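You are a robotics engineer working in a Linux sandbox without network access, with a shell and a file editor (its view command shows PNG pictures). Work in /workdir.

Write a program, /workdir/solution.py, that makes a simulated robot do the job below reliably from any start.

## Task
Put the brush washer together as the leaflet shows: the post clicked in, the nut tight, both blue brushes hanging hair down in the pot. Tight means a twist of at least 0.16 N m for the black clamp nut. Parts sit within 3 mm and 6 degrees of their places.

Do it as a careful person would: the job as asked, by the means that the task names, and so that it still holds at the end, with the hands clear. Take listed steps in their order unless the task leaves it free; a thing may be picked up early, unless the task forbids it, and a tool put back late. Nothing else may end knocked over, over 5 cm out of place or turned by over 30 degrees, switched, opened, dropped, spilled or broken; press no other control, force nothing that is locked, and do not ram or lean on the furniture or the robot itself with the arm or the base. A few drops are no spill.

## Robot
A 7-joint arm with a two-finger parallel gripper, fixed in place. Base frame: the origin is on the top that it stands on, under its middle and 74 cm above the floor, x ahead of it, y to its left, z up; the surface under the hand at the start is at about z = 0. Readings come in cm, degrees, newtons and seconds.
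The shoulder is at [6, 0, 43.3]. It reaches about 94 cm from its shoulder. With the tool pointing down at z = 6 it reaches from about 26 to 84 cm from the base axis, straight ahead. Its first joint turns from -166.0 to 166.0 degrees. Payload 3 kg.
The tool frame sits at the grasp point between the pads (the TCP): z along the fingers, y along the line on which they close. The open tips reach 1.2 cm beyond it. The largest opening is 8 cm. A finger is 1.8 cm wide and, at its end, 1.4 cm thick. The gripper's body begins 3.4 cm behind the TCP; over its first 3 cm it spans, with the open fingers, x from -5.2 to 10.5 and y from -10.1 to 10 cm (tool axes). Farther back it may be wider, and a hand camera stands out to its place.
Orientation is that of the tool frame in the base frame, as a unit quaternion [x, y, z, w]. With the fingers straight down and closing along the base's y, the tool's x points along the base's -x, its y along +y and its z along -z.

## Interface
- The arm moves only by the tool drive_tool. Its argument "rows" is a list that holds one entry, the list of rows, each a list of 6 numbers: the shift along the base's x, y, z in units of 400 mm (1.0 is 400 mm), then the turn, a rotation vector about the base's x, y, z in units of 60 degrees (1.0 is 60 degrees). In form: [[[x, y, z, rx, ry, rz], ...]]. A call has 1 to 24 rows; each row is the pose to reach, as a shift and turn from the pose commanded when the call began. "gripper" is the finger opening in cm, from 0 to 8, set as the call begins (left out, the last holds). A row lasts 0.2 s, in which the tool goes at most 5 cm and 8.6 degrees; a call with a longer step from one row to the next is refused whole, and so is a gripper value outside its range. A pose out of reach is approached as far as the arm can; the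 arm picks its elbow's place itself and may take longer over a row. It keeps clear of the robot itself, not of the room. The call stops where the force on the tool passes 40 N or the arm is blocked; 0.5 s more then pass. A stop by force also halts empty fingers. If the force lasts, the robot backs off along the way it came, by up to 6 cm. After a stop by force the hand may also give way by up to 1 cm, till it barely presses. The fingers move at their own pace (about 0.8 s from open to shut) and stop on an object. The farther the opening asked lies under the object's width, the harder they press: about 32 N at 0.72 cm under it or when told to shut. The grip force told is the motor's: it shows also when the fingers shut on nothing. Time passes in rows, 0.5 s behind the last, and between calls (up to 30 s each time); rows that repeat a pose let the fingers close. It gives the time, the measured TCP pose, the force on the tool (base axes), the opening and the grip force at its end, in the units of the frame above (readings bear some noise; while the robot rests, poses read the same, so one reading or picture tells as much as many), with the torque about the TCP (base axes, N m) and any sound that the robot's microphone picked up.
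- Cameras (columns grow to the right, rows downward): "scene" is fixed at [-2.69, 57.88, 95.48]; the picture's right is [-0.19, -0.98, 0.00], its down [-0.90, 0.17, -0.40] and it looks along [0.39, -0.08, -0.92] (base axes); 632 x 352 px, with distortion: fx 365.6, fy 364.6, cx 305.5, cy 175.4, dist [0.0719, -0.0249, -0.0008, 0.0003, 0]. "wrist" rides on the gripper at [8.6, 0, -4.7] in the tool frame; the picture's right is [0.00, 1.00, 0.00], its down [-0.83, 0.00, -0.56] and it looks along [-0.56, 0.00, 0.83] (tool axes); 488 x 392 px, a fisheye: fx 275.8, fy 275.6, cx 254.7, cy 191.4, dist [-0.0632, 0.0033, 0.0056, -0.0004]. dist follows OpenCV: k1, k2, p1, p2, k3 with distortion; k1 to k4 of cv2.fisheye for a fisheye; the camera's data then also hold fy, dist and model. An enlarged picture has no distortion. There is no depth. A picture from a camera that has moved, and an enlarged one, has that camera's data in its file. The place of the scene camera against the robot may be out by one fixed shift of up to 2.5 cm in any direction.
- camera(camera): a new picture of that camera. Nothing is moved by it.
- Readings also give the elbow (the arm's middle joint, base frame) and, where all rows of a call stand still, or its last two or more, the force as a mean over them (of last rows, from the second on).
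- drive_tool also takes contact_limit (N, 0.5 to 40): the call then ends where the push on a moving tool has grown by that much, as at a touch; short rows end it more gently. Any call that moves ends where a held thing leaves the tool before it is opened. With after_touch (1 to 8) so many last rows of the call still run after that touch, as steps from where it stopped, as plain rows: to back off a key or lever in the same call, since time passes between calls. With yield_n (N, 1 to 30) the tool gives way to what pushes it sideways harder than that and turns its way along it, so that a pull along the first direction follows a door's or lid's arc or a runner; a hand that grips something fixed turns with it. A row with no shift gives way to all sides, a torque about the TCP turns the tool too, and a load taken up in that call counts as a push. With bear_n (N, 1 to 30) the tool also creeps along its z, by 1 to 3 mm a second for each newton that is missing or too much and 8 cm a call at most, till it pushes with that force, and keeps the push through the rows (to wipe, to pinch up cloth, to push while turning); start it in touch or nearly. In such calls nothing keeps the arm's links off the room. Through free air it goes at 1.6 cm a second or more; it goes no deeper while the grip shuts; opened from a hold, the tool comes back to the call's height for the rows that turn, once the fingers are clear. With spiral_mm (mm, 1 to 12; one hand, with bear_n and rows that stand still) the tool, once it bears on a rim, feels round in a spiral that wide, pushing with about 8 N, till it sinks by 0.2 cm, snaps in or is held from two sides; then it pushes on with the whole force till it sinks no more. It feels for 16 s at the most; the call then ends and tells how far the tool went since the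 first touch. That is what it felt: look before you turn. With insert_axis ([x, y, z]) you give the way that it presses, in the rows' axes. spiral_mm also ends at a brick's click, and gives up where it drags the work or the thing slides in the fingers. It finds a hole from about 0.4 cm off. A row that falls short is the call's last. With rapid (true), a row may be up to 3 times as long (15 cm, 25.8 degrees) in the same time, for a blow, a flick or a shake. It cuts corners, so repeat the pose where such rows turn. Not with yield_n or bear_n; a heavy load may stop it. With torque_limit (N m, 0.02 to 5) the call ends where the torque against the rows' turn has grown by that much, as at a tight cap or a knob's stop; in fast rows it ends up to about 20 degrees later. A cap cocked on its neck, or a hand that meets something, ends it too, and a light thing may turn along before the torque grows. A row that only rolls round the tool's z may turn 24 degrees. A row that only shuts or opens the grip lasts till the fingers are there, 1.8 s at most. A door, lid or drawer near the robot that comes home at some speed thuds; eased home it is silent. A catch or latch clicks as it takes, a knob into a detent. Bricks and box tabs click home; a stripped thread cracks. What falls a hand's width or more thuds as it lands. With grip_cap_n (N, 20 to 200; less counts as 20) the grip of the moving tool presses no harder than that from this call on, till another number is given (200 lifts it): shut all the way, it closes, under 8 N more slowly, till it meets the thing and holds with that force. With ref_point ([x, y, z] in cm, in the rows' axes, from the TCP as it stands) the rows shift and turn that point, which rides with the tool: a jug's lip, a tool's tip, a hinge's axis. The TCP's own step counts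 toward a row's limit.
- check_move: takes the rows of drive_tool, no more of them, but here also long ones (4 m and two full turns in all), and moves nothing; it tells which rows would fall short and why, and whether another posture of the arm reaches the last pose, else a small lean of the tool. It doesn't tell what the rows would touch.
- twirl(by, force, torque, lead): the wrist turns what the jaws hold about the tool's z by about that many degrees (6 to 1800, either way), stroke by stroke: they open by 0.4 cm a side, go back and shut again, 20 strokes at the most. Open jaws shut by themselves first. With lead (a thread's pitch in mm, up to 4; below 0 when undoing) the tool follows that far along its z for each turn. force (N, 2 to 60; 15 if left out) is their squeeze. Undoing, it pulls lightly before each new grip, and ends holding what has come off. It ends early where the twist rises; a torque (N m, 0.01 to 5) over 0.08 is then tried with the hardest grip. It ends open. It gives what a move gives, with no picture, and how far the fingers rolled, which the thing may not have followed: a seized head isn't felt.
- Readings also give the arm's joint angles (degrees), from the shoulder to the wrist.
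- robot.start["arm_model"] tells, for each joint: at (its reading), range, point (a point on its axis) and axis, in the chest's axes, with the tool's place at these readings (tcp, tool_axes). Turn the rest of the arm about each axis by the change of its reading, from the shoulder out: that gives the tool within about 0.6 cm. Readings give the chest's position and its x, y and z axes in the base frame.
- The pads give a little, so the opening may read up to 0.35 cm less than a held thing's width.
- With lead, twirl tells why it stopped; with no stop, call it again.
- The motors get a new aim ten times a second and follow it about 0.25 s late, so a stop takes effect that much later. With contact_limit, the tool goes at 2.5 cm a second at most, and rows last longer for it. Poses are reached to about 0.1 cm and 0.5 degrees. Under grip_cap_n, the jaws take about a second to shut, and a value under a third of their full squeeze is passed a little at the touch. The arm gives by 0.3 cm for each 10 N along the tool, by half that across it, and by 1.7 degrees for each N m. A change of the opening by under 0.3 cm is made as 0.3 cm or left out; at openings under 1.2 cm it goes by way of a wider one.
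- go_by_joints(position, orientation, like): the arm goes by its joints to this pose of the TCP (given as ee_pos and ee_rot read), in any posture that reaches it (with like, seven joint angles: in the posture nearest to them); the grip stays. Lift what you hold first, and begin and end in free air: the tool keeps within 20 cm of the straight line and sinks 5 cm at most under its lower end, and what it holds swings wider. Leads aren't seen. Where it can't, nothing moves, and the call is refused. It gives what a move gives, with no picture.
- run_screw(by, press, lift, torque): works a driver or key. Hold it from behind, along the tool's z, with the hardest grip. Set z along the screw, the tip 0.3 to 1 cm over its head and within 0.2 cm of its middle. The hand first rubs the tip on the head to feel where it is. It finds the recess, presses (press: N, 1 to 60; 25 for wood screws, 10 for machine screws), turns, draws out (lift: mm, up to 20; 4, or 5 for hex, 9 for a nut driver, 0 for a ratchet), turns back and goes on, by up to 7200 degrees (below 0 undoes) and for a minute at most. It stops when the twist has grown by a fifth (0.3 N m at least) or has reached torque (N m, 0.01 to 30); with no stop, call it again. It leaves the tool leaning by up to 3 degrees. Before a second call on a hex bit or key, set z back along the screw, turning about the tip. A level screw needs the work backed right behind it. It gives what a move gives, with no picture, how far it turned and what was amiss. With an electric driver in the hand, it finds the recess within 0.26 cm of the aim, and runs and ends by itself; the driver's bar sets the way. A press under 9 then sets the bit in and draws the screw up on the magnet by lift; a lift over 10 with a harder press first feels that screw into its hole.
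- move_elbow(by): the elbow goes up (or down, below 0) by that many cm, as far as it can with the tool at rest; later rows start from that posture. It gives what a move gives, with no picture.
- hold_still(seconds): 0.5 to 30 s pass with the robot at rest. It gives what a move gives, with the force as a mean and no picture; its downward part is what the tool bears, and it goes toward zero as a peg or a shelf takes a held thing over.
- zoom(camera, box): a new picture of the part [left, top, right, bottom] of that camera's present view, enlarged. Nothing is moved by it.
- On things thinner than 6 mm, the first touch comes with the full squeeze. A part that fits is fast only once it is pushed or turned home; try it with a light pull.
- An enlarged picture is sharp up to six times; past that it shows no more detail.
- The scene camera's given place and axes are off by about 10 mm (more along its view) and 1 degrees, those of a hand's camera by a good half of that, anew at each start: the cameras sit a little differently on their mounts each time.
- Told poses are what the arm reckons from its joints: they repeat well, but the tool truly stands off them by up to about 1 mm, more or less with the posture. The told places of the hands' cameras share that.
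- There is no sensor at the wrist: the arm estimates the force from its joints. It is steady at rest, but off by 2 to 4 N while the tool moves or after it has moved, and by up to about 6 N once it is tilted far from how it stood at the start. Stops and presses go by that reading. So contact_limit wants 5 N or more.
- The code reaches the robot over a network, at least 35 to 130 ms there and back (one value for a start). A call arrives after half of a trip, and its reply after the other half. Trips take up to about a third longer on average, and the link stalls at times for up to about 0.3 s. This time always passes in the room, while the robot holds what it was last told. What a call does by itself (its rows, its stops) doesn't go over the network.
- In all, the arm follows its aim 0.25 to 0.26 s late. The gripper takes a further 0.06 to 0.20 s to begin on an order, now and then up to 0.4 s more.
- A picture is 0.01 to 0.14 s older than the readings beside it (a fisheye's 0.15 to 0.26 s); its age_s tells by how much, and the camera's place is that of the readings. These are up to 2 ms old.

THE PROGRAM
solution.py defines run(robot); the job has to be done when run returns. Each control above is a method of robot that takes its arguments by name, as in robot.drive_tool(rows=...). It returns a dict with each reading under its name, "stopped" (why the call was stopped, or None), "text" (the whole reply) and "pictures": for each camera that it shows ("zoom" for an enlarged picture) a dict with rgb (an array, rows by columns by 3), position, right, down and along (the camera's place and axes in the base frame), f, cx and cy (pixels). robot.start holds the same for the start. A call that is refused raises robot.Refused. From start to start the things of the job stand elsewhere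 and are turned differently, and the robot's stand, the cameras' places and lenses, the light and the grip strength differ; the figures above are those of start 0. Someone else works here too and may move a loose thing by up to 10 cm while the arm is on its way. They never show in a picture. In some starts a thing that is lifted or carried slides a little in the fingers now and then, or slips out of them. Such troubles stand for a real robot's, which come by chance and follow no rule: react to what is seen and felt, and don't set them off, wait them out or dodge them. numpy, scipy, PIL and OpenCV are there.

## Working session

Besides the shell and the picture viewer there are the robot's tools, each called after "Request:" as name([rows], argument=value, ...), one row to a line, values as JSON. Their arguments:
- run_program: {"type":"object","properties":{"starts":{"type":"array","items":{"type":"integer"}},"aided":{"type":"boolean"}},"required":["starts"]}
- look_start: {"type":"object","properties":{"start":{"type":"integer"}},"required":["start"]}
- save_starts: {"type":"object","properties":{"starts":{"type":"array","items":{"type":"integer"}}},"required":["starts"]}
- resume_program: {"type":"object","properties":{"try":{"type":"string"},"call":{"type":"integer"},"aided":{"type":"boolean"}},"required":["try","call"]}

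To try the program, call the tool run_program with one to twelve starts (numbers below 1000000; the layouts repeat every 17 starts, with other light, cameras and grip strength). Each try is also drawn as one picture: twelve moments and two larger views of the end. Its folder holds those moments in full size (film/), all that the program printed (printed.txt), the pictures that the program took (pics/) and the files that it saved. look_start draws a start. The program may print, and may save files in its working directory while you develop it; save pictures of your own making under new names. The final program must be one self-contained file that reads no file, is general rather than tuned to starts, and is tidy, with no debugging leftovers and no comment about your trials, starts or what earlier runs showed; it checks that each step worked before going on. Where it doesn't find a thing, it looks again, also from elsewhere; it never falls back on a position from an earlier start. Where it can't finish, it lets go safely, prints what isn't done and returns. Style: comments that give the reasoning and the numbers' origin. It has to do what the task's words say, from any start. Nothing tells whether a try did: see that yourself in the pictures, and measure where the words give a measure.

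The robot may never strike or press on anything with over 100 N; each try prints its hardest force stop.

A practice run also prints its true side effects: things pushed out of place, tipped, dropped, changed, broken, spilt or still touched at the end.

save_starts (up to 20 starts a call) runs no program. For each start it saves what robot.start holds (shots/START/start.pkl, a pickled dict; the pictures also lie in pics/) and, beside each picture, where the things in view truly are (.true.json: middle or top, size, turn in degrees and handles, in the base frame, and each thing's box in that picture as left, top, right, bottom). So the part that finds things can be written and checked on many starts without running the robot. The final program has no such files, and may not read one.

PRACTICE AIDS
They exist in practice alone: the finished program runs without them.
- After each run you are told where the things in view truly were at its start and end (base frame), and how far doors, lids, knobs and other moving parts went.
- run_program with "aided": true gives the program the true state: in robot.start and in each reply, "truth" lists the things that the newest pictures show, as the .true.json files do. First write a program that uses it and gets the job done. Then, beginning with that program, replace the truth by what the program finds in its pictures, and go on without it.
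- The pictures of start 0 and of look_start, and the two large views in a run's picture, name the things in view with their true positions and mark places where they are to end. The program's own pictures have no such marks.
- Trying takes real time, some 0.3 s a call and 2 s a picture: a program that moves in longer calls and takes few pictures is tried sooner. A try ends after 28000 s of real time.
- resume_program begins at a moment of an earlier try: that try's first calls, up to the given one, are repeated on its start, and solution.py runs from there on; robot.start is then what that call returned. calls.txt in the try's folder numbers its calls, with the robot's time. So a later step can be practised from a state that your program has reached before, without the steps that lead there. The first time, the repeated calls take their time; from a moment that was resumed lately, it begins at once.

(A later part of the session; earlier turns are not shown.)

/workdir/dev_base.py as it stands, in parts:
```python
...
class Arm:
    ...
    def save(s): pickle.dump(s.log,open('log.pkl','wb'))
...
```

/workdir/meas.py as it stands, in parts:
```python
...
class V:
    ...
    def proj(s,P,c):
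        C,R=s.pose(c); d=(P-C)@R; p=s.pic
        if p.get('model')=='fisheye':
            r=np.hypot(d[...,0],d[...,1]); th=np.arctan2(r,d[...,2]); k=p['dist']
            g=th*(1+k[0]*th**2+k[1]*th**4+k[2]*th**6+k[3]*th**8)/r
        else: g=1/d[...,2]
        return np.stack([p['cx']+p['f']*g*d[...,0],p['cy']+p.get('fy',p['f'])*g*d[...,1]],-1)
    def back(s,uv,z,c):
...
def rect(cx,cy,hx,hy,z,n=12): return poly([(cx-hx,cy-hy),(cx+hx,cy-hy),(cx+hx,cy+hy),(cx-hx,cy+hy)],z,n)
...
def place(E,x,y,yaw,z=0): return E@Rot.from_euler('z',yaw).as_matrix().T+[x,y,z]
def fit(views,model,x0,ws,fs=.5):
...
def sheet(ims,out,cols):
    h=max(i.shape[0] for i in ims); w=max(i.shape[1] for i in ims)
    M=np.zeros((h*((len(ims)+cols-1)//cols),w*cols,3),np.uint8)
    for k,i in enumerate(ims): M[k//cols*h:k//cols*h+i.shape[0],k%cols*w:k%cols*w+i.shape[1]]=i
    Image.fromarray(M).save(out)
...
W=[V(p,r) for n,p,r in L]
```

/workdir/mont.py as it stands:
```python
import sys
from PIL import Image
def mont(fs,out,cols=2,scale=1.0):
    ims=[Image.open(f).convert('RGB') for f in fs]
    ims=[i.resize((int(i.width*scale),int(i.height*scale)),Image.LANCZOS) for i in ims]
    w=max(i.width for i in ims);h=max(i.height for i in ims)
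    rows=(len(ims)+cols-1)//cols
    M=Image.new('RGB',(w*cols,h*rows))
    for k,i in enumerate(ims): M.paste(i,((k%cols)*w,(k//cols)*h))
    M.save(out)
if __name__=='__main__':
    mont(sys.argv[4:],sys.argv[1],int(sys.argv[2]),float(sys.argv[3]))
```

View /workdir/tmp/a.png

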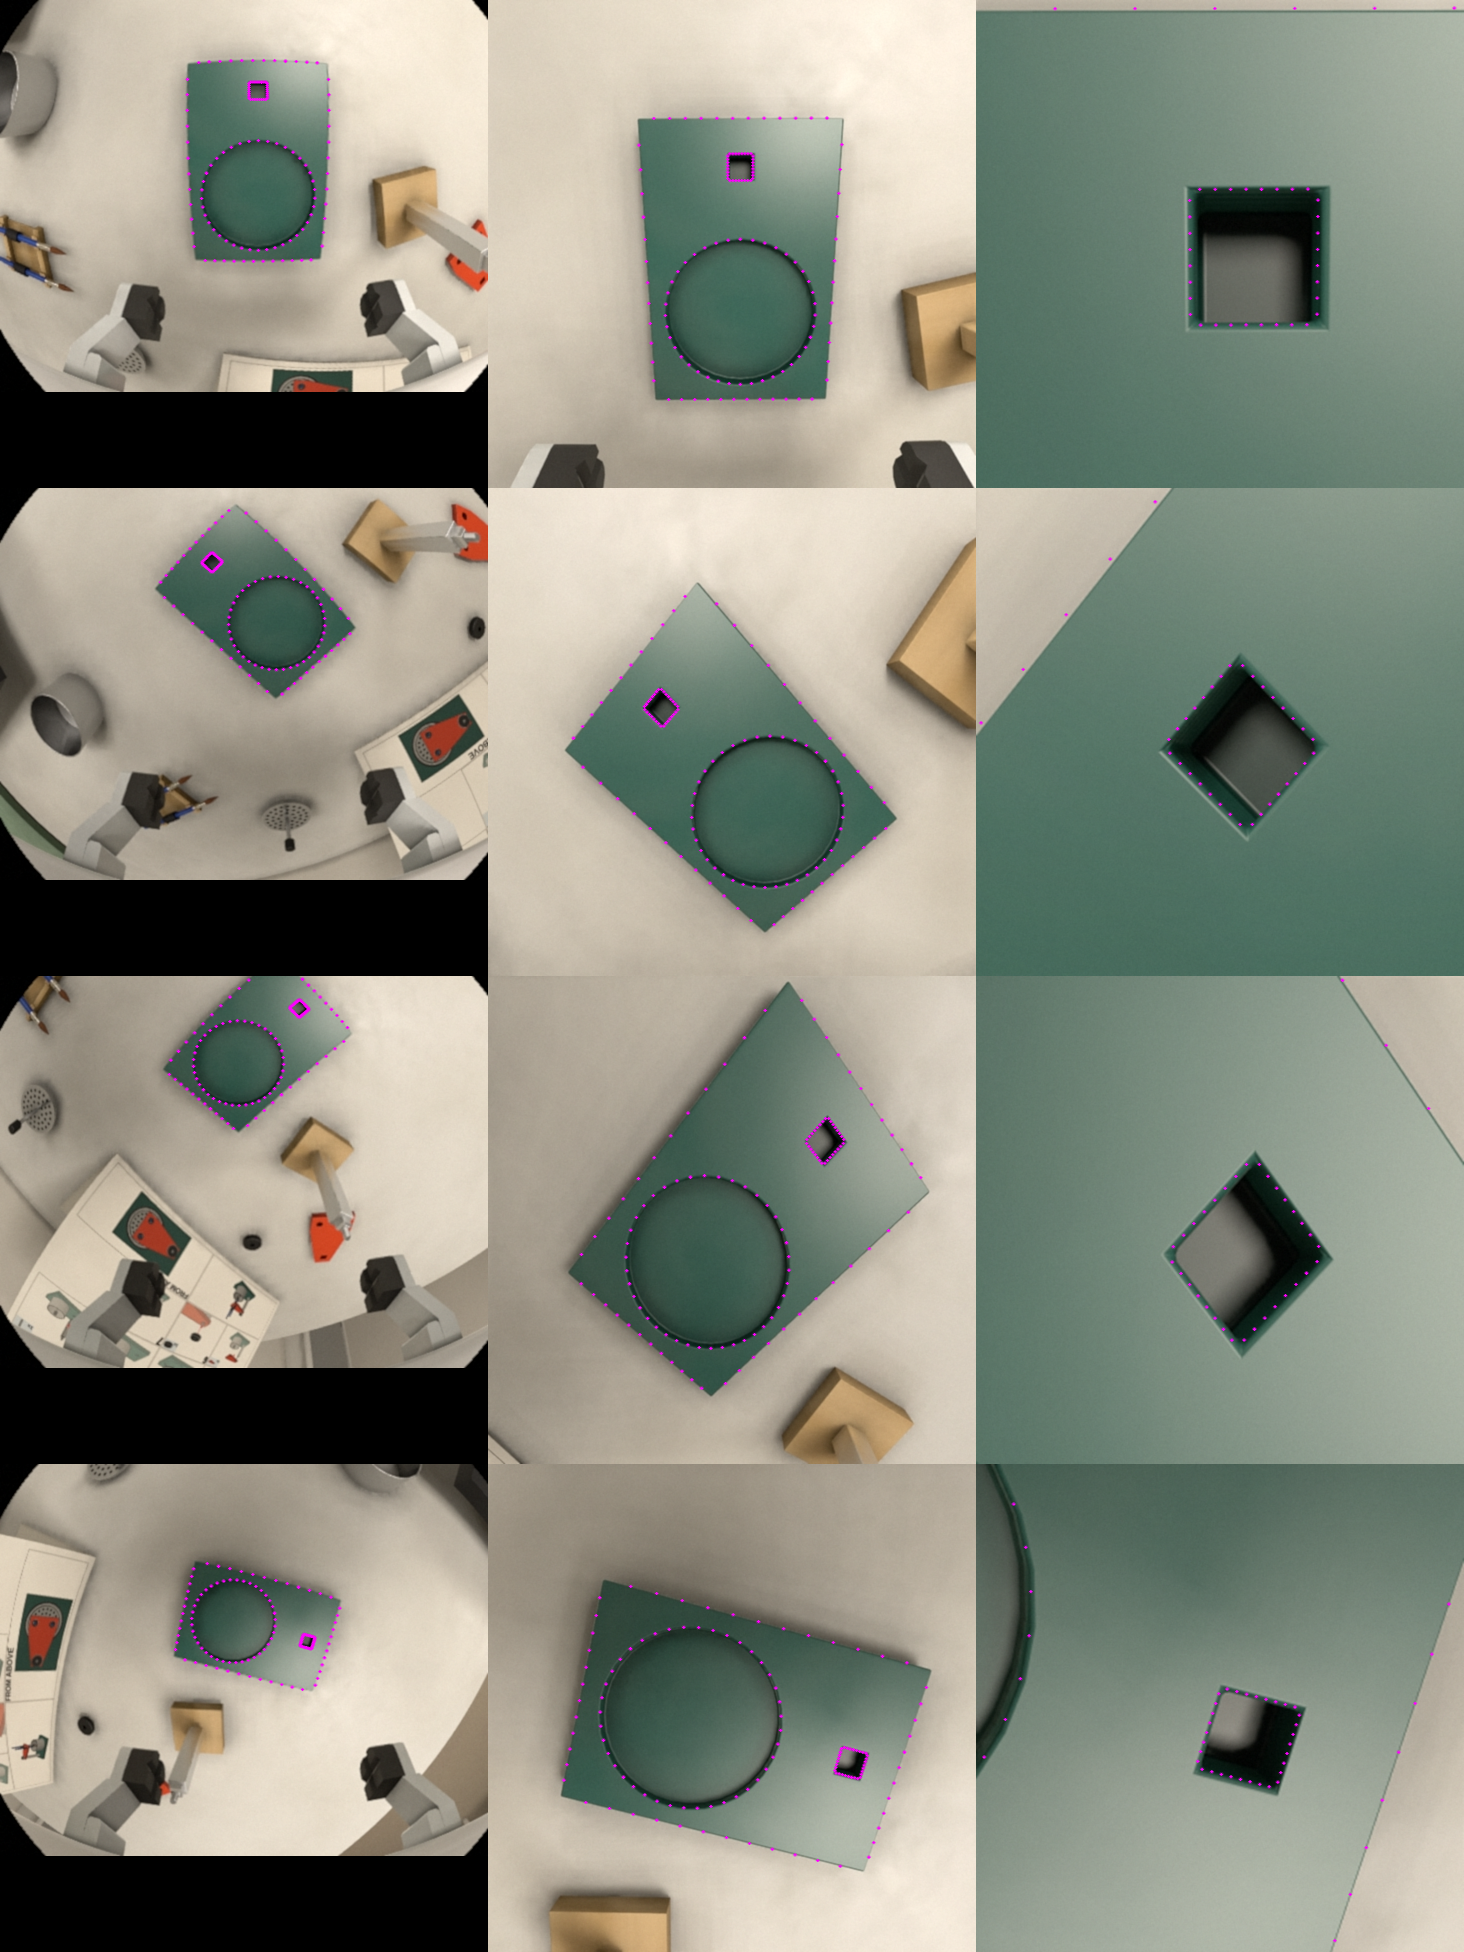

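```bash
cd /workdir; cat > m2.py <<'E'
from meas import *
names=[n for n,p,r in L]
fv=[W[i] for i,n in enumerate(names) if n[:4]=='foot']
x=np.load('tmp/cal.npy')
# direct: register zoom against its fisheye
for i,n in enumerate(names):
    if not n.endswith('_z'): continue
    j=i
    while names[j].endswith('_z'): j-=1
    z,f=W[i],W[j]
    if z.pic['f']>1500 and n[:4]!='foot': continue
    u,v=np.meshgrid(np.arange(488),np.arange(392)); p=f.pic
    a=(u-p['cx'])/p['f'];b=(v-p['cy'])/p['fy'];td=np.hypot(a,b);th=td.copy();k=p['dist']
    for _ in range(10): th=td/(1+k[0]*th**2+k[1]*th**4+k[2]*th**6+k[3]*th**8)
    g=np.tan(th)/td; q=z.pic
    def warp(d):
        X=(q['cx']+q['f']*g*a+d[0]*q['f']/276).astype('f4');Y=(q['cy']+q['f']*g*b+d[1]*q['f']/276).astype('f4')
        return cv2.remap(zi,X,Y,cv2.INTER_CUBIC),(X>30)&(X<458)&(Y>30)&(Y<458)
    zi=cv2.GaussianBlur(z.rgb.astype('f4').mean(2),(0,0),1.2*q['f']/276); fi=cv2.GaussianBlur(f.rgb.astype('f4').mean(2),(0,0),1)
    m=warp([0,0])[1]
    r=least_squares(lambda d:(warp(d[:2]-10)[0]*d[2]+d[3]-fi)[m],[10,10,1,0],diff_step=.01)
    print(n,q['f'],r.x[:2]-10,r.x[2])
E
python3 m2.py
```

```text
foot_z 358.8 [0.37  0.448] 0.9827807122992739
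foot_z 1820.5 [0.581 0.76 ] 0.8930918667658239
foot_z 418.5 [0.466 0.485] 0.9105644276543909
foot_z 1820.5 [0.846 0.267] 0.8461674360863278
foot_z 461.3 [0.329 0.374] 1.015800094397458
foot_z 1820.5 [0.616 0.627] 0.7817122948032985
foot_z 583.7 [0.323 0.402] 0.9742652642201044
foot_z 1820.5 [0.631 0.614] 0.9155451191481074
post_z 1181.5 [0.537 0.476] 0.823635786093479
post_z 1406.4 [0.315 0.721] 0.9200236158068508
brush_z 285.9 [0.422 0.377] 0.8821928667810228
brush_z 642.5 [0.313 0.504] 0.9363688170750505
brush_z 662.9 [0.507 0.295] 0.9230728386259115
brush_z 284.6 [0.444 0.359] 0.9360789416893273
brush_z 891.3 [0.675 0.432] 0.8434541513089817
brush_z 674.2 [0.677 0.621] 0.9917822192932881
brush_z 284.6 [0.931 0.452] 0.9572996777726253
brush_z 704.2 [0.705 0.604] 1.0250621266390358
brush_z 778.9 [1.    0.512] 1.0206218679592918
sieve_z 590.1 [0.571 0.59 ] 0.9053449765720317
sieve_z 585.8 [0.564 0.267] 0.8358689107310557
pot_z 530.2 [0.602 0.628] 0.9178445034360752
brush_z 305.7 [0.493 0.408] 0.9749156960191767
sieve_z 608.3 [0.726 0.593] 1.0241354021421378
pot_z 520.4 [0.702 0.702] 1.0050817551636033
foot_z 281.7 [0.293 0.164] 0.9148905465886735
post_z 660.2 [0.417 0.479] 0.9678446919370396
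hanger_z 273.0 [0.564 0.132] 0.906267698712431
```

```bash
cd /workdir; python3 - <<'E'
import re
s=open('meas.py').read()
s=s.replace("return np.stack([p['cx']+p['f']*g*d[...,0],p['cy']+p.get('fy',p['f'])*g*d[...,1]],-1)","o=(c[6:8] if 'model' in p else c[8:10]) if len(c)>6 else (-.5 if 'model' in p else 0)\n        return np.stack([p['cx']+p['f']*g*d[...,0],p['cy']+p.get('fy',p['f'])*g*d[...,1]],-1)+o")
open('meas.py','w').write(s)
E
cat > m2.py <<'E'
from meas import *
names=[n for n,p,r in L]
fv=[W[i] for i,n in enumerate(names) if n[:4]=='foot']
x=np.load('tmp/cal.npy')
def m0(x,v): return place(rect(0,0,7.8+x[14],5.2+x[14],1.8,40),*x[6:9],x[9]),np.r_[x[:6],x[10:14]]
x=fit(fv,m0,np.r_[x,-.5,-.5,0,0,0],[6,4,2,2]); print(np.degrees(x[:3]),x[3:])
def m0(x,v): return place(rect(0,0,7.8,5.2,1.8,40),*x[6:9],x[9]),x[:6]
x=fit(fv,m0,x[:10],[6,4,2,2]); print(np.degrees(x[:3]),x[3:]); np.save('tmp/cal.npy',x); c=x[:6]
# rectified pictures with a grid
def ortho(v,o,u,w,half,k,grid):
    o=np.array(o,float);u=np.array(u,float);w=np.array(w,float)
    a=np.arange(-half[0],half[0],1/k); b=np.arange(-half[1],half[1],1/k)
    P=o+a[None,:,None]*u+b[:,None,None]*w; X=v.proj(P,c).astype('f4')
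    im=cv2.remap(v.rgb,X[...,0],X[...,1],cv2.INTER_CUBIC)
    for ax,h in enumerate(half):
        for t in np.arange(-int(h/grid),int(h/grid)+1)*grid:
            i=int(round((t+h)*k)); 
            if ax==0: cv2.line(im,(i,0),(i,12),(0,0,255)); cv2.putText(im,'%g'%round(t,2),(i-8,24),0,.35,(0,0,255))
            else: cv2.line(im,(0,i),(12,i),(0,0,255)); cv2.putText(im,'%g'%round(t,2),(14,i+4),0,.35,(0,0,255))
    return im
def e(a): a=np.radians(a); return np.array([np.cos(a),np.sin(a),0])
if __name__=='__main__':
    Z=np.array([0,0,-1.])
    ims=[ortho(W[i],[*(x[6:8]-5.5*e(np.degrees(x[8]))[:2]),1.8+x[9]],e(np.degrees(x[8])),e(np.degrees(x[8])-90),(1.2,1.2),200,.2) for i in (2,8)]
    ims+=[ortho(W[15],[25.1,62,12.5+x[9]]+e(208)*d,e(118),Z,(1.2,2),200,.2) for d in(0,.8)]
    sheet(ims,'tmp/a.png',4)
    ims=[ortho(W[21],[39.2,23.1,1.6+x[9]],e(97),e(7),(9,1.5),100,.5),ortho(W[25],[39.2,23.1,1.6+x[9]],e(97),e(7),(9,1.5),100,.5),ortho(W[21],[44,23.7,1.6+x[9]],e(97),e(7),(9,1.5),100,.5),ortho(W[-1],[29.5,77.6,1+x[9]],e(-120),e(-210),(6,3.5),100,.5)]
    sheet(ims,'tmp/b.png',1)
E
python3 m2.py
```

```text
res [0.23, 0.19, 0.04, 0.15, 0.1, 0.22, 0.2, 0.31, 0.05, 0.15, 0.19, 0.12, 0.15, 0.14]
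[0.291 0.101 0.297] [ 0.093 -0.32   0.192 24.98  48.142  0.258 -0.11  -0.736 -0.693 -0.507 -0.267 -0.01 ]
res [0.24, 0.19, 0.07, 0.19, 0.13, nan, 0.17, 0.28, 0.07, 0.16, 0.15, 0.25, 0.12, 0.16]
[0.183 0.003 0.342] [ 0.134 -0.255  0.212 24.972 48.146  0.257 -0.15 ]
numpy/_core/fromnumeric.py:3860: RuntimeWarning: Mean of empty slice.
  return _methods._mean(a, axis=axis, dtype=dtype,
numpy/_core/_methods.py:144: RuntimeWarning: invalid value encountered in scalar divide
  ret = ret.dtype.type(ret / rcount)
```

View /workdir/tmp/a.png

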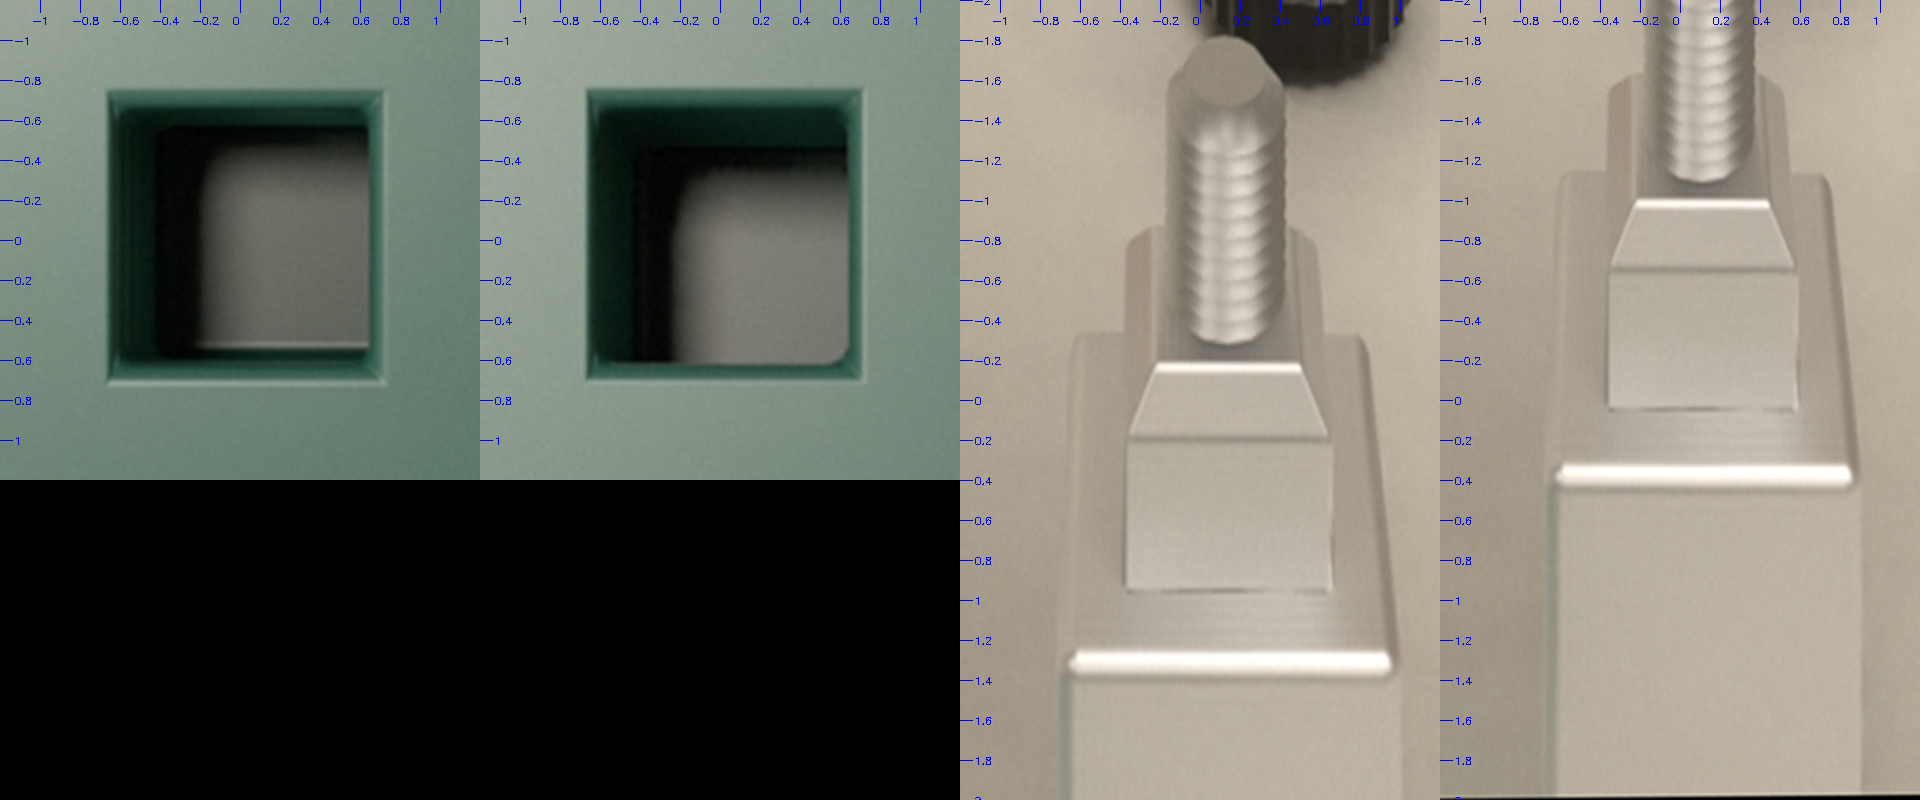

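View /workdir/tmp/b.png

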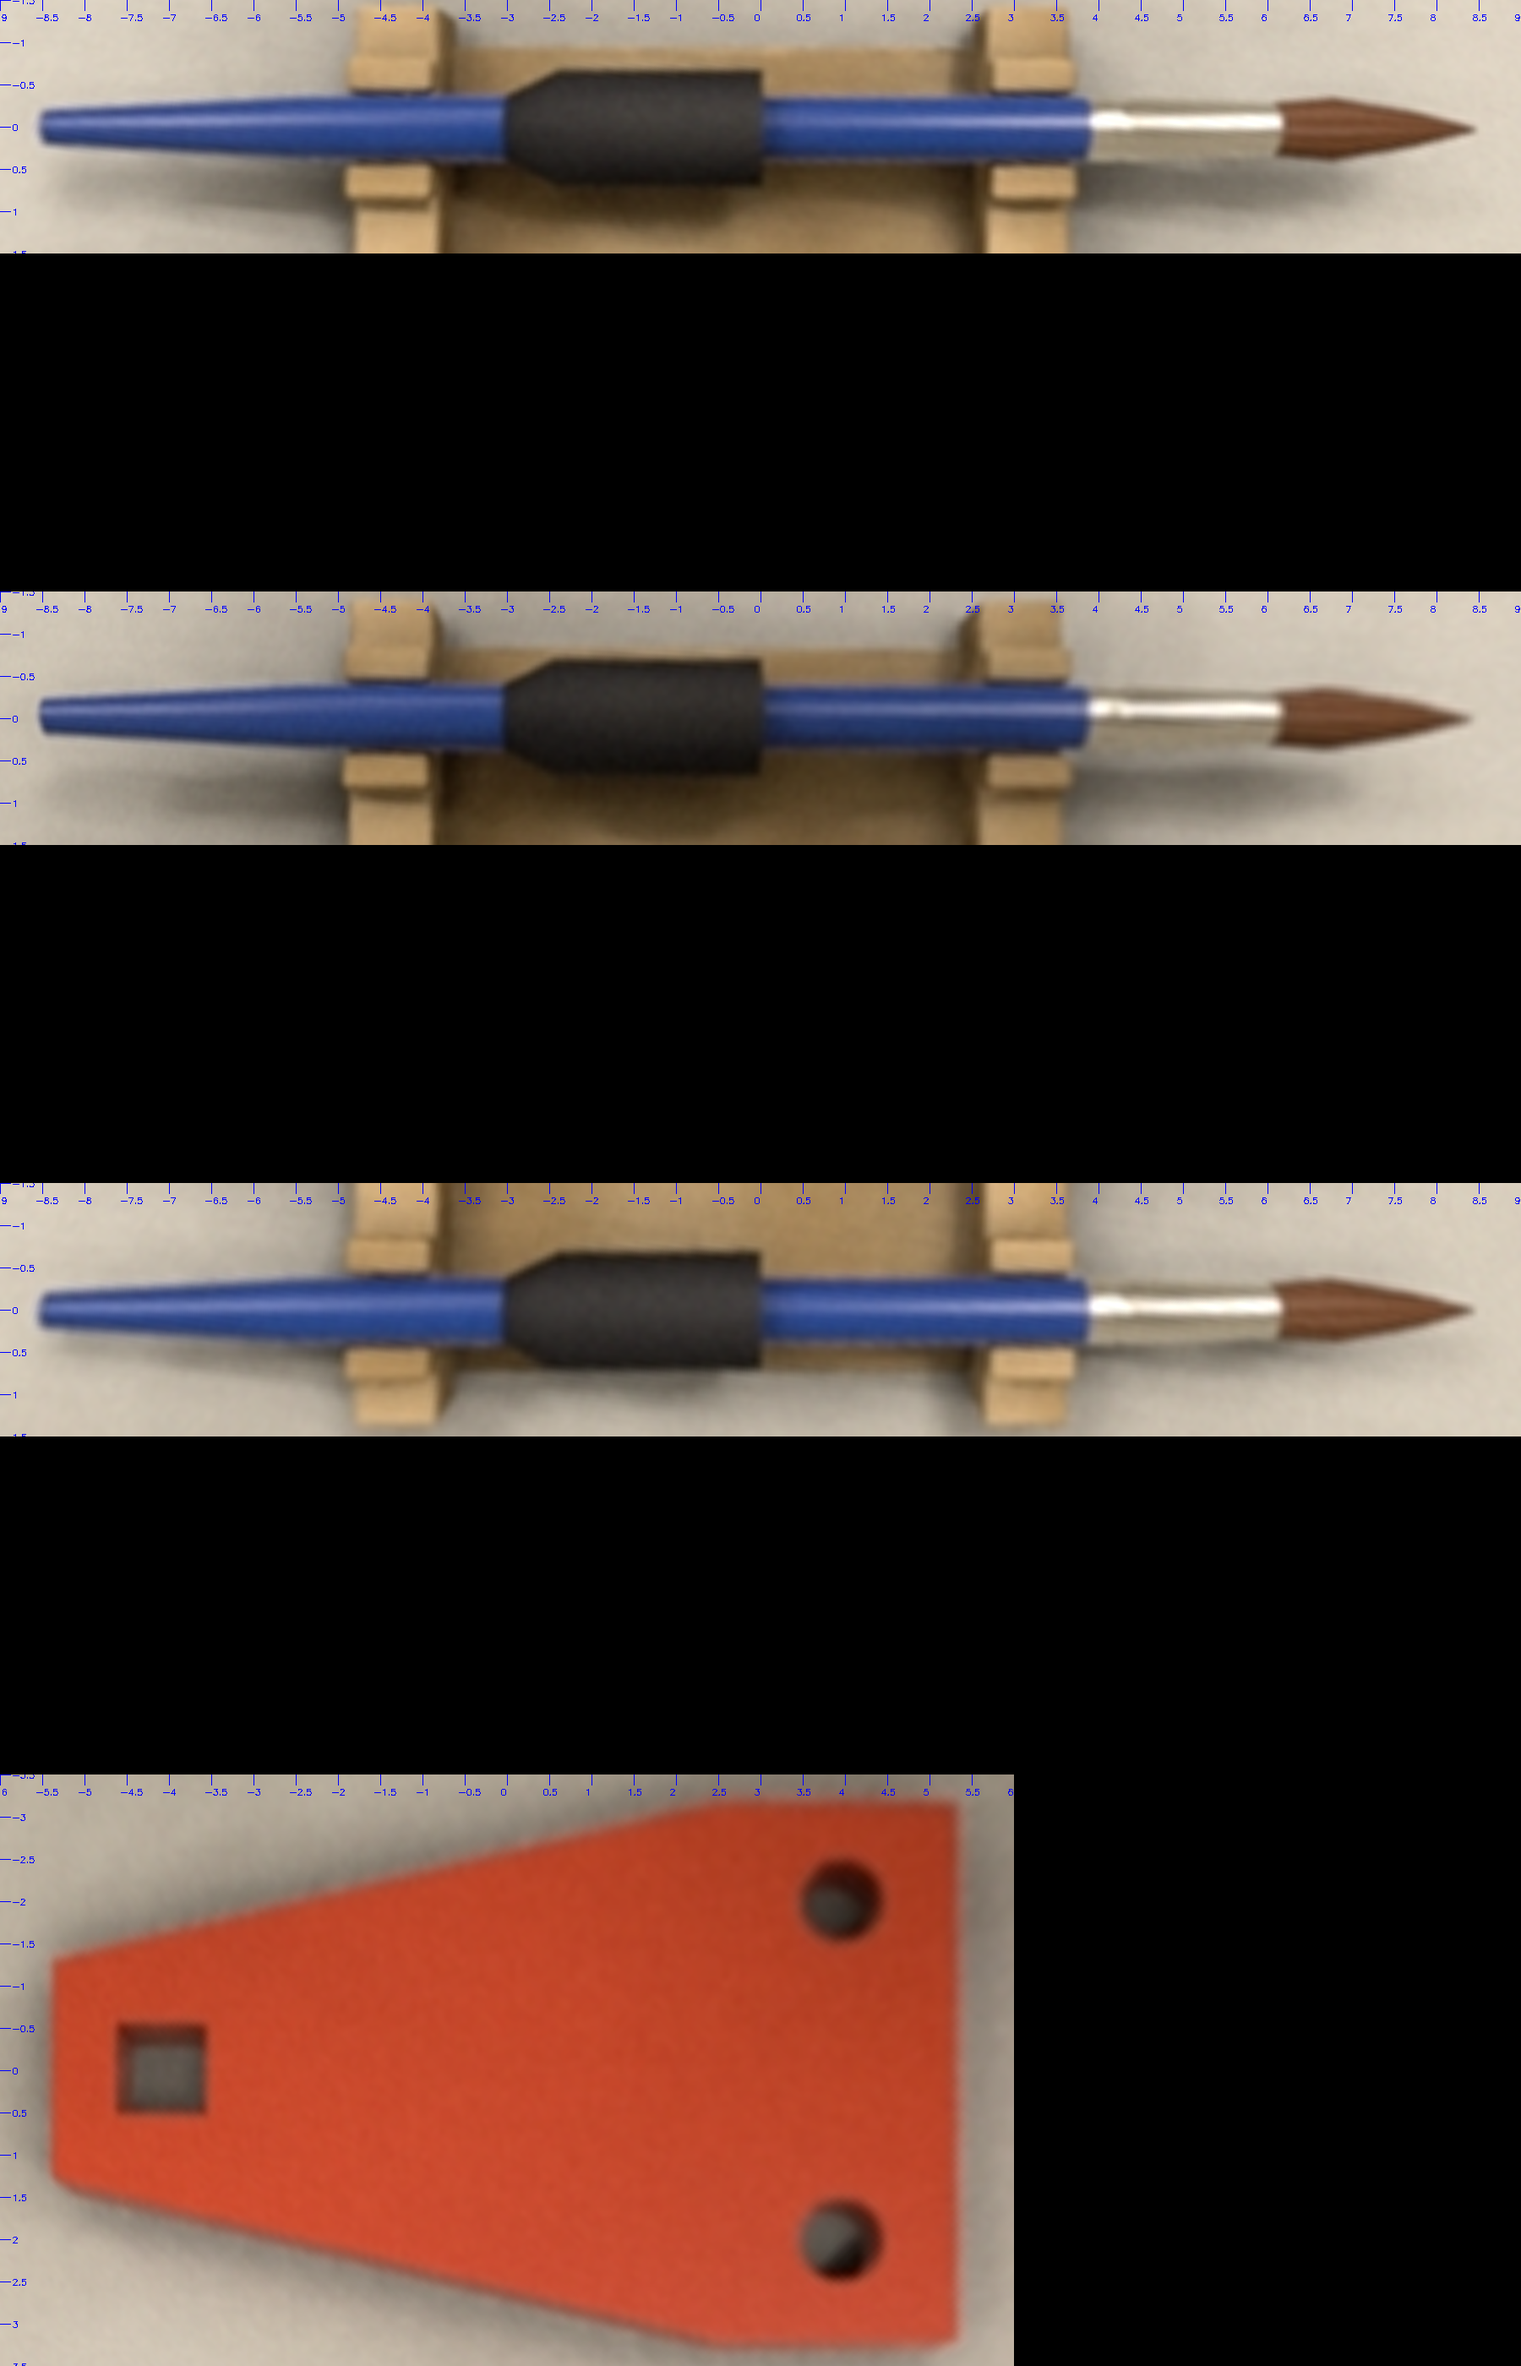

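```bash
cd /workdir; cat > m3.py <<'E'
import pickle,json,numpy as np,cv2
from meas import sheet
ims=[]
for i in range(17):
    try: s=pickle.load(open(f'shots/{i}/start.pkl','rb'))
    except: continue
    p=s['pictures']['scene']; k=3
    X,Y=np.meshgrid(np.arange(-45,115,1/k),np.arange(110,-50,-1/k))
    d=(np.stack([X,Y,0*X],-1)-p['position'])@np.c_[p['right'],p['down'],p['along']]
    a,b=d[...,0]/d[...,2],d[...,1]/d[...,2]; r2=a*a+b*b; D=p['dist']; g=1+D[0]*r2+D[1]*r2*r2; g[(r2>2)|(d[...,2]<0)]=1e3
    im=cv2.remap(p['rgb'],(p['cx']+p['f']*a*g).astype('f4'),(p['cy']+p['fy']*b*g).astype('f4'),cv2.INTER_LINEAR)
    im=np.clip(im*(190/np.percentile(p['rgb'],80)),0,255).astype('u1')
    px=lambda x,y:(int((x+45)*k),int((110-y)*k))
    for g in range(-40,120,20):
        for h in range(-40,120,20): cv2.drawMarker(im,px(g,h),(0,0,255),0,4)
    cv2.circle(im,px(0,0),4,(255,0,0),-1); cv2.putText(im,str(i),(5,25),0,1,(255,255,0),2)
    ims.append(im)
sheet(ims,'tmp/a.png',4)
E
python3 m3.py
```

```text
(no output)
```

View /workdir/tmp/a.png

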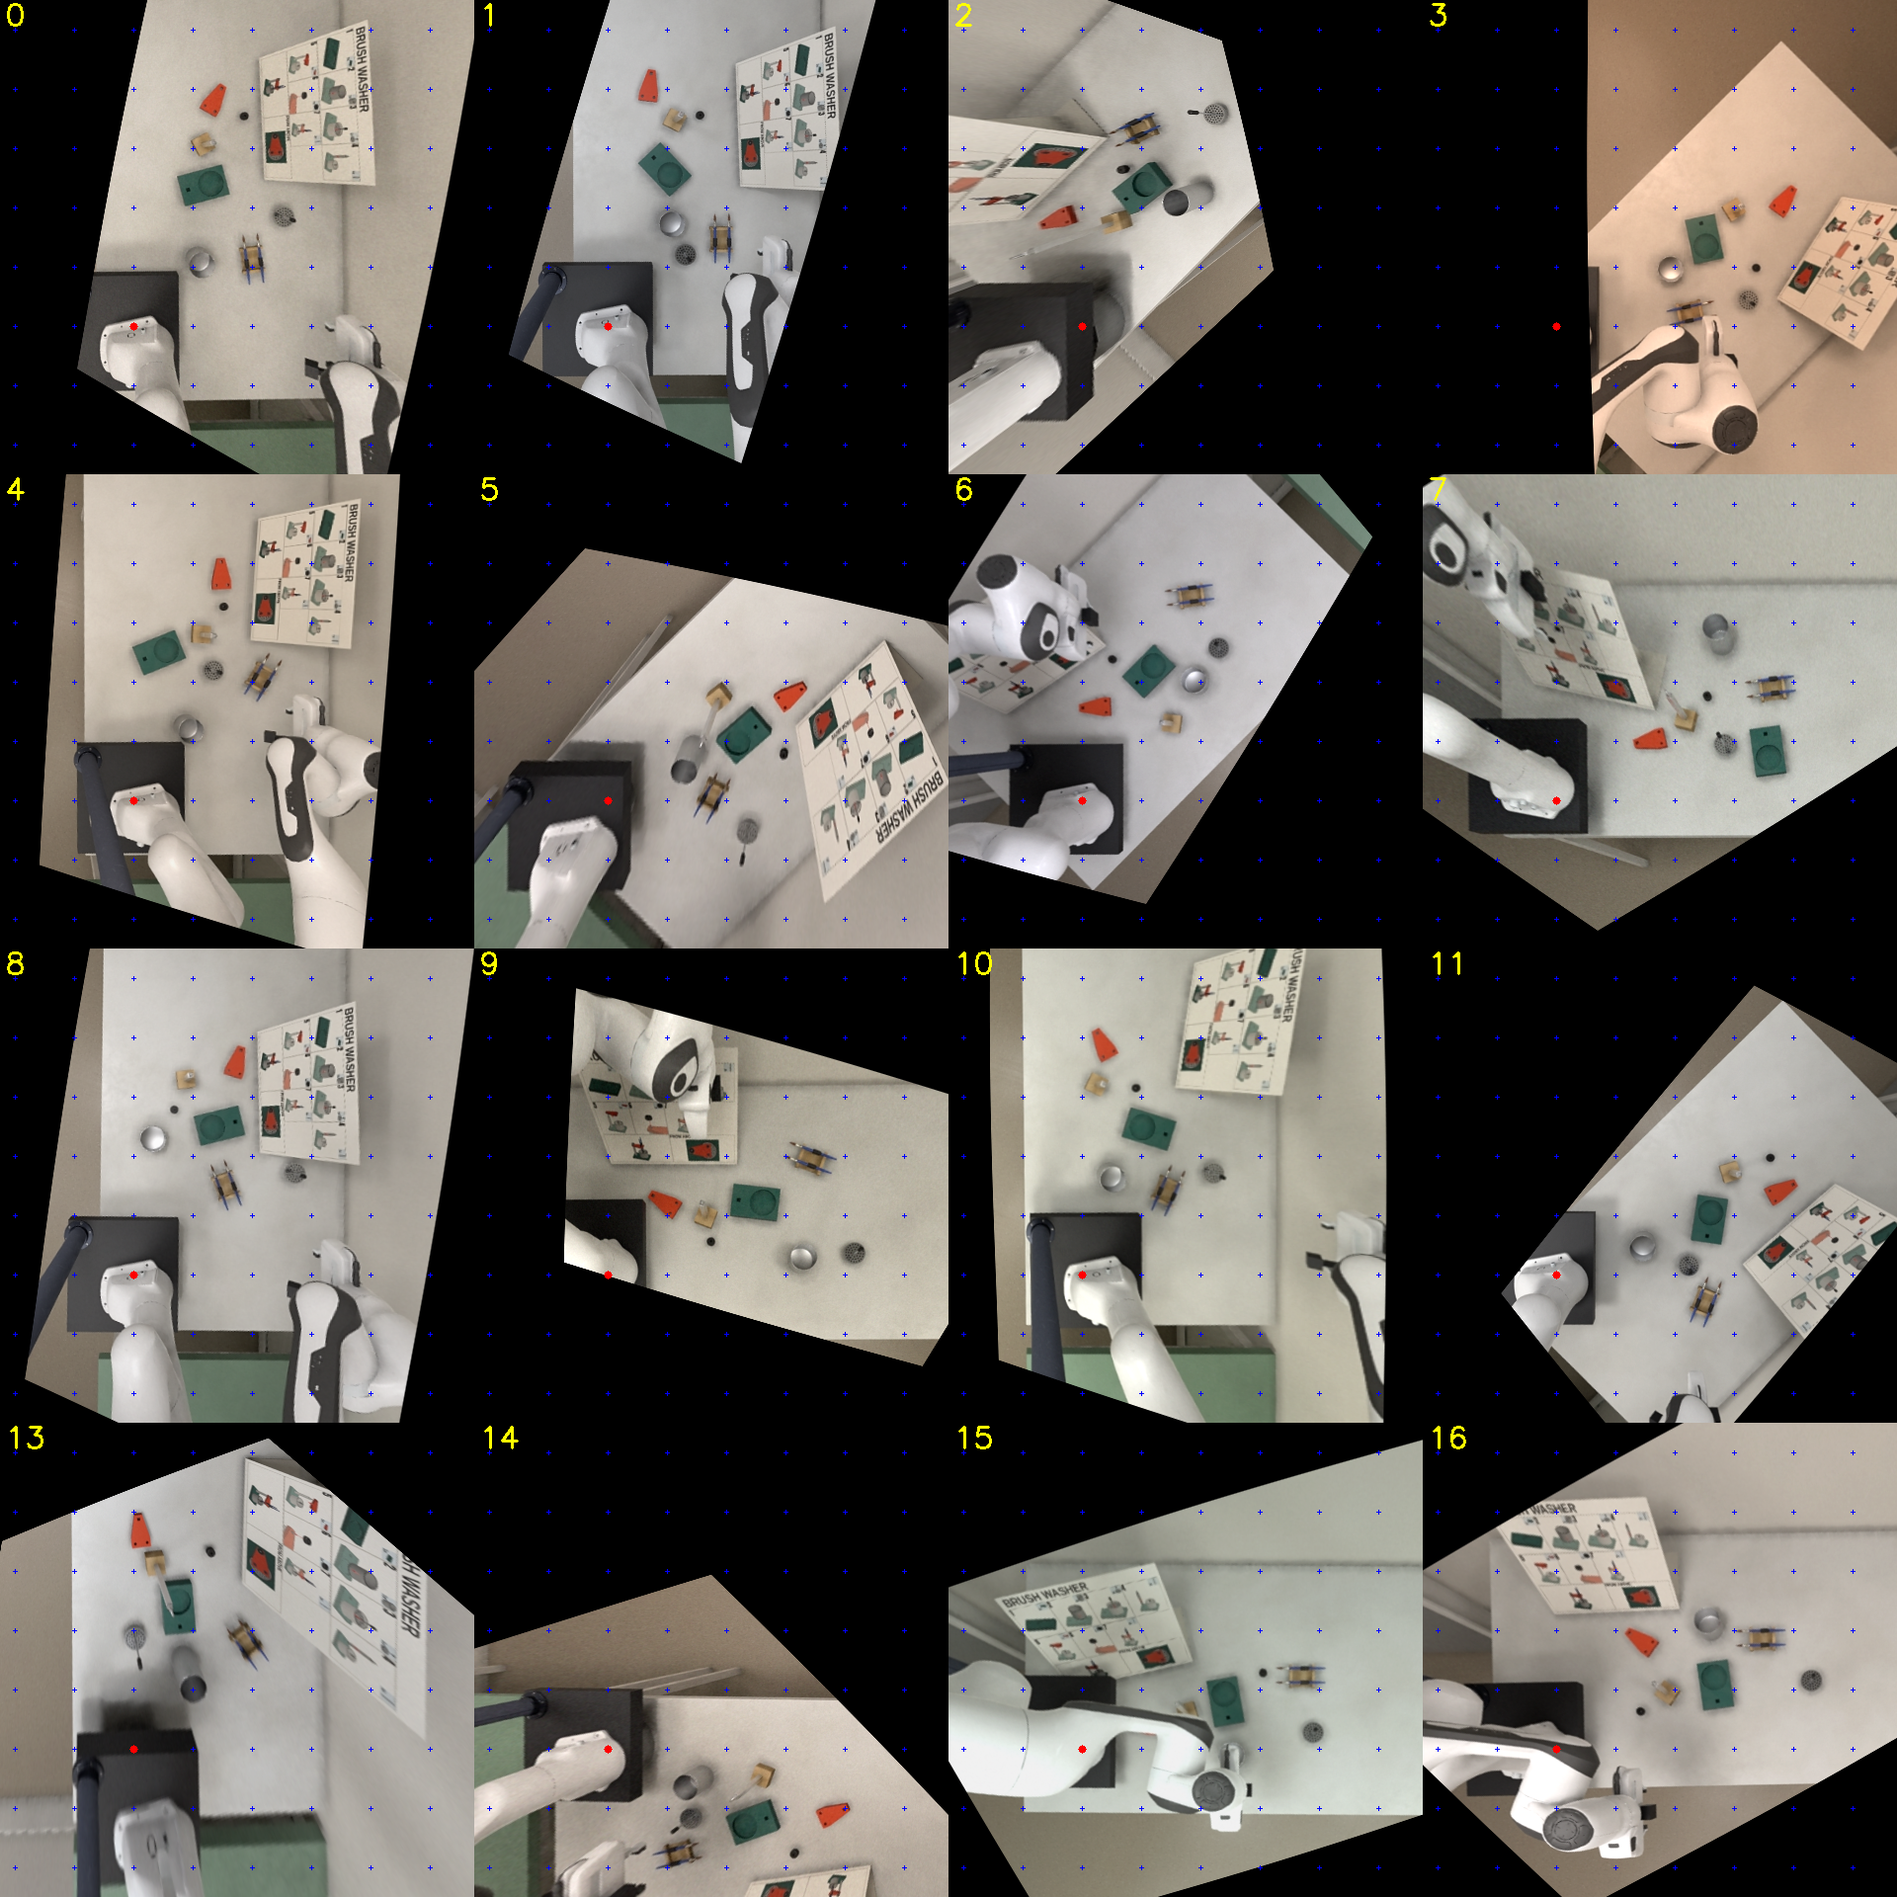

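Request:
save_starts(starts=[17,18,19,20,21,22,23,24,25,26,27,28,29,30,31,32,33,46,63,1012])

```text
shots/17: start.pkl, pics/000_scene.true.json, pics/000_wrist.true.json
shots/18: start.pkl, pics/000_scene.true.json, pics/000_wrist.true.json
shots/19: start.pkl, pics/000_scene.true.json, pics/000_wrist.true.json
shots/20: start.pkl, pics/000_scene.true.json, pics/000_wrist.true.json
shots/21: start.pkl, pics/000_scene.true.json, pics/000_wrist.true.json
shots/22: start.pkl, pics/000_scene.true.json, pics/000_wrist.true.json
shots/23: start.pkl, pics/000_scene.true.json, pics/000_wrist.true.json
shots/24: start.pkl, pics/000_scene.true.json, pics/000_wrist.true.json
shots/25: start.pkl, pics/000_scene.true.json, pics/000_wrist.true.json
shots/26: start.pkl, pics/000_scene.true.json, pics/000_wrist.true.json
shots/27: start.pkl, pics/000_scene.true.json, pics/000_wrist.true.json
shots/28: start.pkl, pics/000_scene.true.json, pics/000_wrist.true.json
shots/29: start.pkl, pics/000_scene.true.json, pics/000_wrist.true.json
shots/30: start.pkl, pics/000_scene.true.json, pics/000_wrist.true.json
shots/31: start.pkl, pics/000_scene.true.json, pics/000_wrist.true.json
shots/32: start.pkl, pics/000_scene.true.json, pics/000_wrist.true.json
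shots/33: start.pkl, pics/000_scene.true.json, pics/000_wrist.true.json
shots/46: start.pkl, pics/000_scene.true.json, pics/000_wrist.true.json
shots/63: start.pkl, pics/000_scene.true.json, pics/000_wrist.true.json
shots/1012: start.pkl, pics/000_scene.true.json, pics/000_wrist.true.json
```

```bash
cd /workdir; python3 - <<'E'
import pickle,json,numpy as np
for i in sorted(list(range(34))+[46,63,1012],key=lambda i:(i%17,i)):
    try: s=pickle.load(open(f'shots/{i}/start.pkl','rb'))
    except: continue
    t=json.load(open(f'shots/{i}/pics/000_scene.true.json'))['things']+json.load(open(f'shots/{i}/pics/000_wrist.true.json'))['things']
    d={x['name'].split()[-1]:x for x in t}
    p=s['pictures']['scene']; c=p['position']-p['along']*p['position'][2]/p['along'][2]
    print(i,s['ee_pos'],np.round(p['position']),np.round(c[:2]),[(k,d[k]['centre'][:2],d[k]['yaw']) for k in('foot','hanger','leaflet') if k in d])
E
python3 mont.py tmp/a.png 4 0.75 $(for i in 17 18 19 20 21 22 23 24 25 26 27 28 29 30 31 32 33 46 63 1012; do echo shots/$i/pics/000_scene.png; done)
```

```text
0 [46.87, 12.52, 30.06] [-3. 58. 95.] [38. 50.] [('foot', [25.0, 48.1], 15.0), ('hanger', [29.5, 77.6], -120.0)]
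17 [36.91, 31.51, 26.88] [-1. 60. 95.] [38. 50.] [('foot', [25.0, 48.1], 15.0), ('hanger', [29.5, 77.6], -120.0)]
1 [40.93, 25.54, 26.13] [  3.  53. 100.] [24. 48.] [('foot', [19.9, 51.2], -47.0), ('hanger', [14.8, 79.9], -98.0)]
18 [-9.09, 44.31, 32.91] [ -1.  52. 101.] [23. 48.] [('foot', [19.8, 51.2], -47.0), ('hanger', [14.8, 79.9], -98.0)]
2 [30.35, 42.07, 30.14] [102.  67.  45.] [ 1. 44.] [('foot', [19.4, 47.7], 38.0), ('hanger', [-11.5, 36.5], 20.0)]
19 [29.96, 34.51, 30.29] [ 36.  35. 102.] [23. 51.] [('foot', [19.4, 47.7], 38.0), ('hanger', [-11.5, 36.5], 20.0)]
3 [46.25, 3.6, 32.71] [ 37.  31. 100.] [60. 31.] [('foot', [49.6, 30.4], -78.0), ('hanger', [77.7, 44.1], -125.0)]
20 [42.86, 9.69, 34.58] [46. 62. 96.] [60. 22.] [('foot', [49.6, 30.4], -78.0), ('hanger', [77.7, 44.1], -125.0)]
4 [35.65, 32.91, 32.04] [-26.  61. 132.] [22. 58.] [('foot', [9.0, 50.5], 22.0), ('hanger', [30.7, 77.5], -88.0)]
21 [12.3, 41.3, 28.69] [-20.  65. 134.] [21. 62.] [('foot', [9.0, 50.5], 22.0), ('hanger', [30.7, 77.5], -88.0)]
5 [46.74, -13.04, 26.02] [ 75. 136.  89.] [46.  2.] [('foot', [48.1, 22.4], -139.0), ('hanger', [64.0, 35.6], -145.0)]
22 [42.35, 29.79, 33.78] [ 80. 141.  80.] [44. -1.] [('foot', [48.1, 22.4], -139.0), ('hanger', [64.0, 35.6], -145.0)]
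6 [14.05, 52.92, 26.55] [ 60.  24. 105.] [21. 49.] [('foot', [21.0, 46.1], 45.0), ('hanger', [2.1, 33.9], 3.0), ('leaflet', [-16.8, 51.4], 34.0)]
23 [44.25, 32.78, 25.07] [83. 43. 93.] [ 8. 39.] [('foot', [20.9, 46.1], 45.0), ('hanger', [2.1, 33.9], 3.0)]
7 [19.38, 36.2, 27.41] [ 93. -44. 105.] [43. 36.] [('foot', [71.3, 16.4], -82.0), ('hanger', [31.0, 20.4], 13.0), ('leaflet', [14.5, 44.6], -12.0)]
24 [48.43, -2.94, 28.3] [ 127. -107.   58.] [28. 65.] [('foot', [71.3, 16.4], -82.0), ('hanger', [31.0, 20.4], 13.0)]
8 [45.32, 17.35, 31.62] [ 4. 54. 96.] [30. 50.] [('foot', [29.3, 51.1], -166.0), ('hanger', [35.3, 73.3], -106.0)]
25 [-2.21, 53.3, 32.9] [ 3. 46. 97.] [32. 54.] [('foot', [29.3, 51.1], -166.0), ('hanger', [35.3, 73.3], -106.0)]
9 [34.39, 36.24, 27.43] [ 42. -17. 103.] [54. 24.] [('foot', [49.2, 23.9], -7.0), ('hanger', [18.8, 24.4], -32.0), ('leaflet', [22.4, 46.8], -1.0)]
26 [55.64, 3.79, 35.09] [123. -30.  38.] [23. 41.] [('foot', [49.2, 23.9], -7.0), ('hanger', [18.8, 24.4], -32.0)]
1012 [39.74, 34.46, 34.96] [ 33. -15. 102.] [56. 22.] [('foot', [49.2, 23.9], -7.0), ('hanger', [18.8, 24.4], -32.0), ('leaflet', [22.4, 46.8], -1.0)]
10 [50.78, 23.5, 31.9] [-18.  61. 105.] [22. 61.] [('foot', [20.4, 47.3], 162.0), ('hanger', [5.2, 76.0], -63.0)]
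27 [49.62, 20.18, 26.13] [-17.  56. 106.] [18. 58.] [('foot', [20.4, 47.3], 162.0), ('hanger', [5.2, 76.0], -63.0)]
11 [43.61, -21.09, 27.68] [34. 40. 99.] [55. 23.] [('foot', [52.1, 17.9], 82.0), ('hanger', [77.0, 28.0], -151.0)]
28 [62.38, 25.0, 26.75] [79. 88. 63.] [53.  6.] [('foot', [52.1, 17.9], 82.0), ('hanger', [77.1, 28.0], -151.0), ('leaflet', [85.9, 9.2], -138.0)]
29 [45.12, 22.32, 32.17] [ 47. -23. 105.] [48.  8.] [('foot', [52.6, 17.7], -96.0), ('hanger', [28.7, -0.5], -8.0), ('leaflet', [25.2, 41.0], -11.0)]
46 [30.92, 30.33, 28.93] [ 39. -41. 135.] [47. 11.] [('foot', [52.6, 17.7], -96.0), ('hanger', [28.7, -0.5], -8.0), ('leaflet', [25.2, 41.0], -11.0)]
63 [47.34, 28.97, 24.87] [ 40. -17. 106.] [51.  6.] [('foot', [52.6, 17.7], -96.0), ('hanger', [28.7, -0.5], -8.0), ('leaflet', [25.2, 41.0], -11.0)]
13 [-3.47, 40.95, 31.45] [-15. 132.  63.] [20. 42.] [('foot', [13.8, 49.8], 94.0), ('hanger', [1.5, 74.7], -85.0)]
30 [45.73, 32.25, 29.33] [ -7.  70. 104.] [21. 53.] [('foot', [13.7, 49.8], 94.0), ('hanger', [1.5, 74.7], -85.0)]
14 [47.39, -10.43, 35.28] [119.  46.  95.] [ 43. -29.] [('foot', [46.8, -25.2], -159.0), ('hanger', [74.6, -21.8], -155.0)]
31 [31.14, -31.3, 34.05] [ 63.   1. 102.] [ 48. -21.] [('foot', [46.8, -25.2], -159.0), ('hanger', [74.6, -21.8], -155.0)]
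15 [54.46, -12.94, 24.83] [ 64. -12. 104.] [56. 14.] [('foot', [48.8, 16.3], 100.0), ('hanger', [19.8, 8.4], -1.0)]
32 [37.2, -21.94, 33.66] [ 65. -13. 104.] [55. 13.] [('foot', [48.8, 16.3], 100.0), ('hanger', [19.8, 8.4], -1.0)]
16 [42.08, -15.87, 29.56] [ 74.  -8. 107.] [54. 29.] [('foot', [55.5, 22.2], 97.0), ('hanger', [30.4, 37.8], -37.0)]
33 [55.9, 2.96, 24.67] [ 28.   4. 107.] [59. 33.] [('foot', [55.5, 22.2], 97.0), ('hanger', [30.4, 37.8], -37.0)]
```

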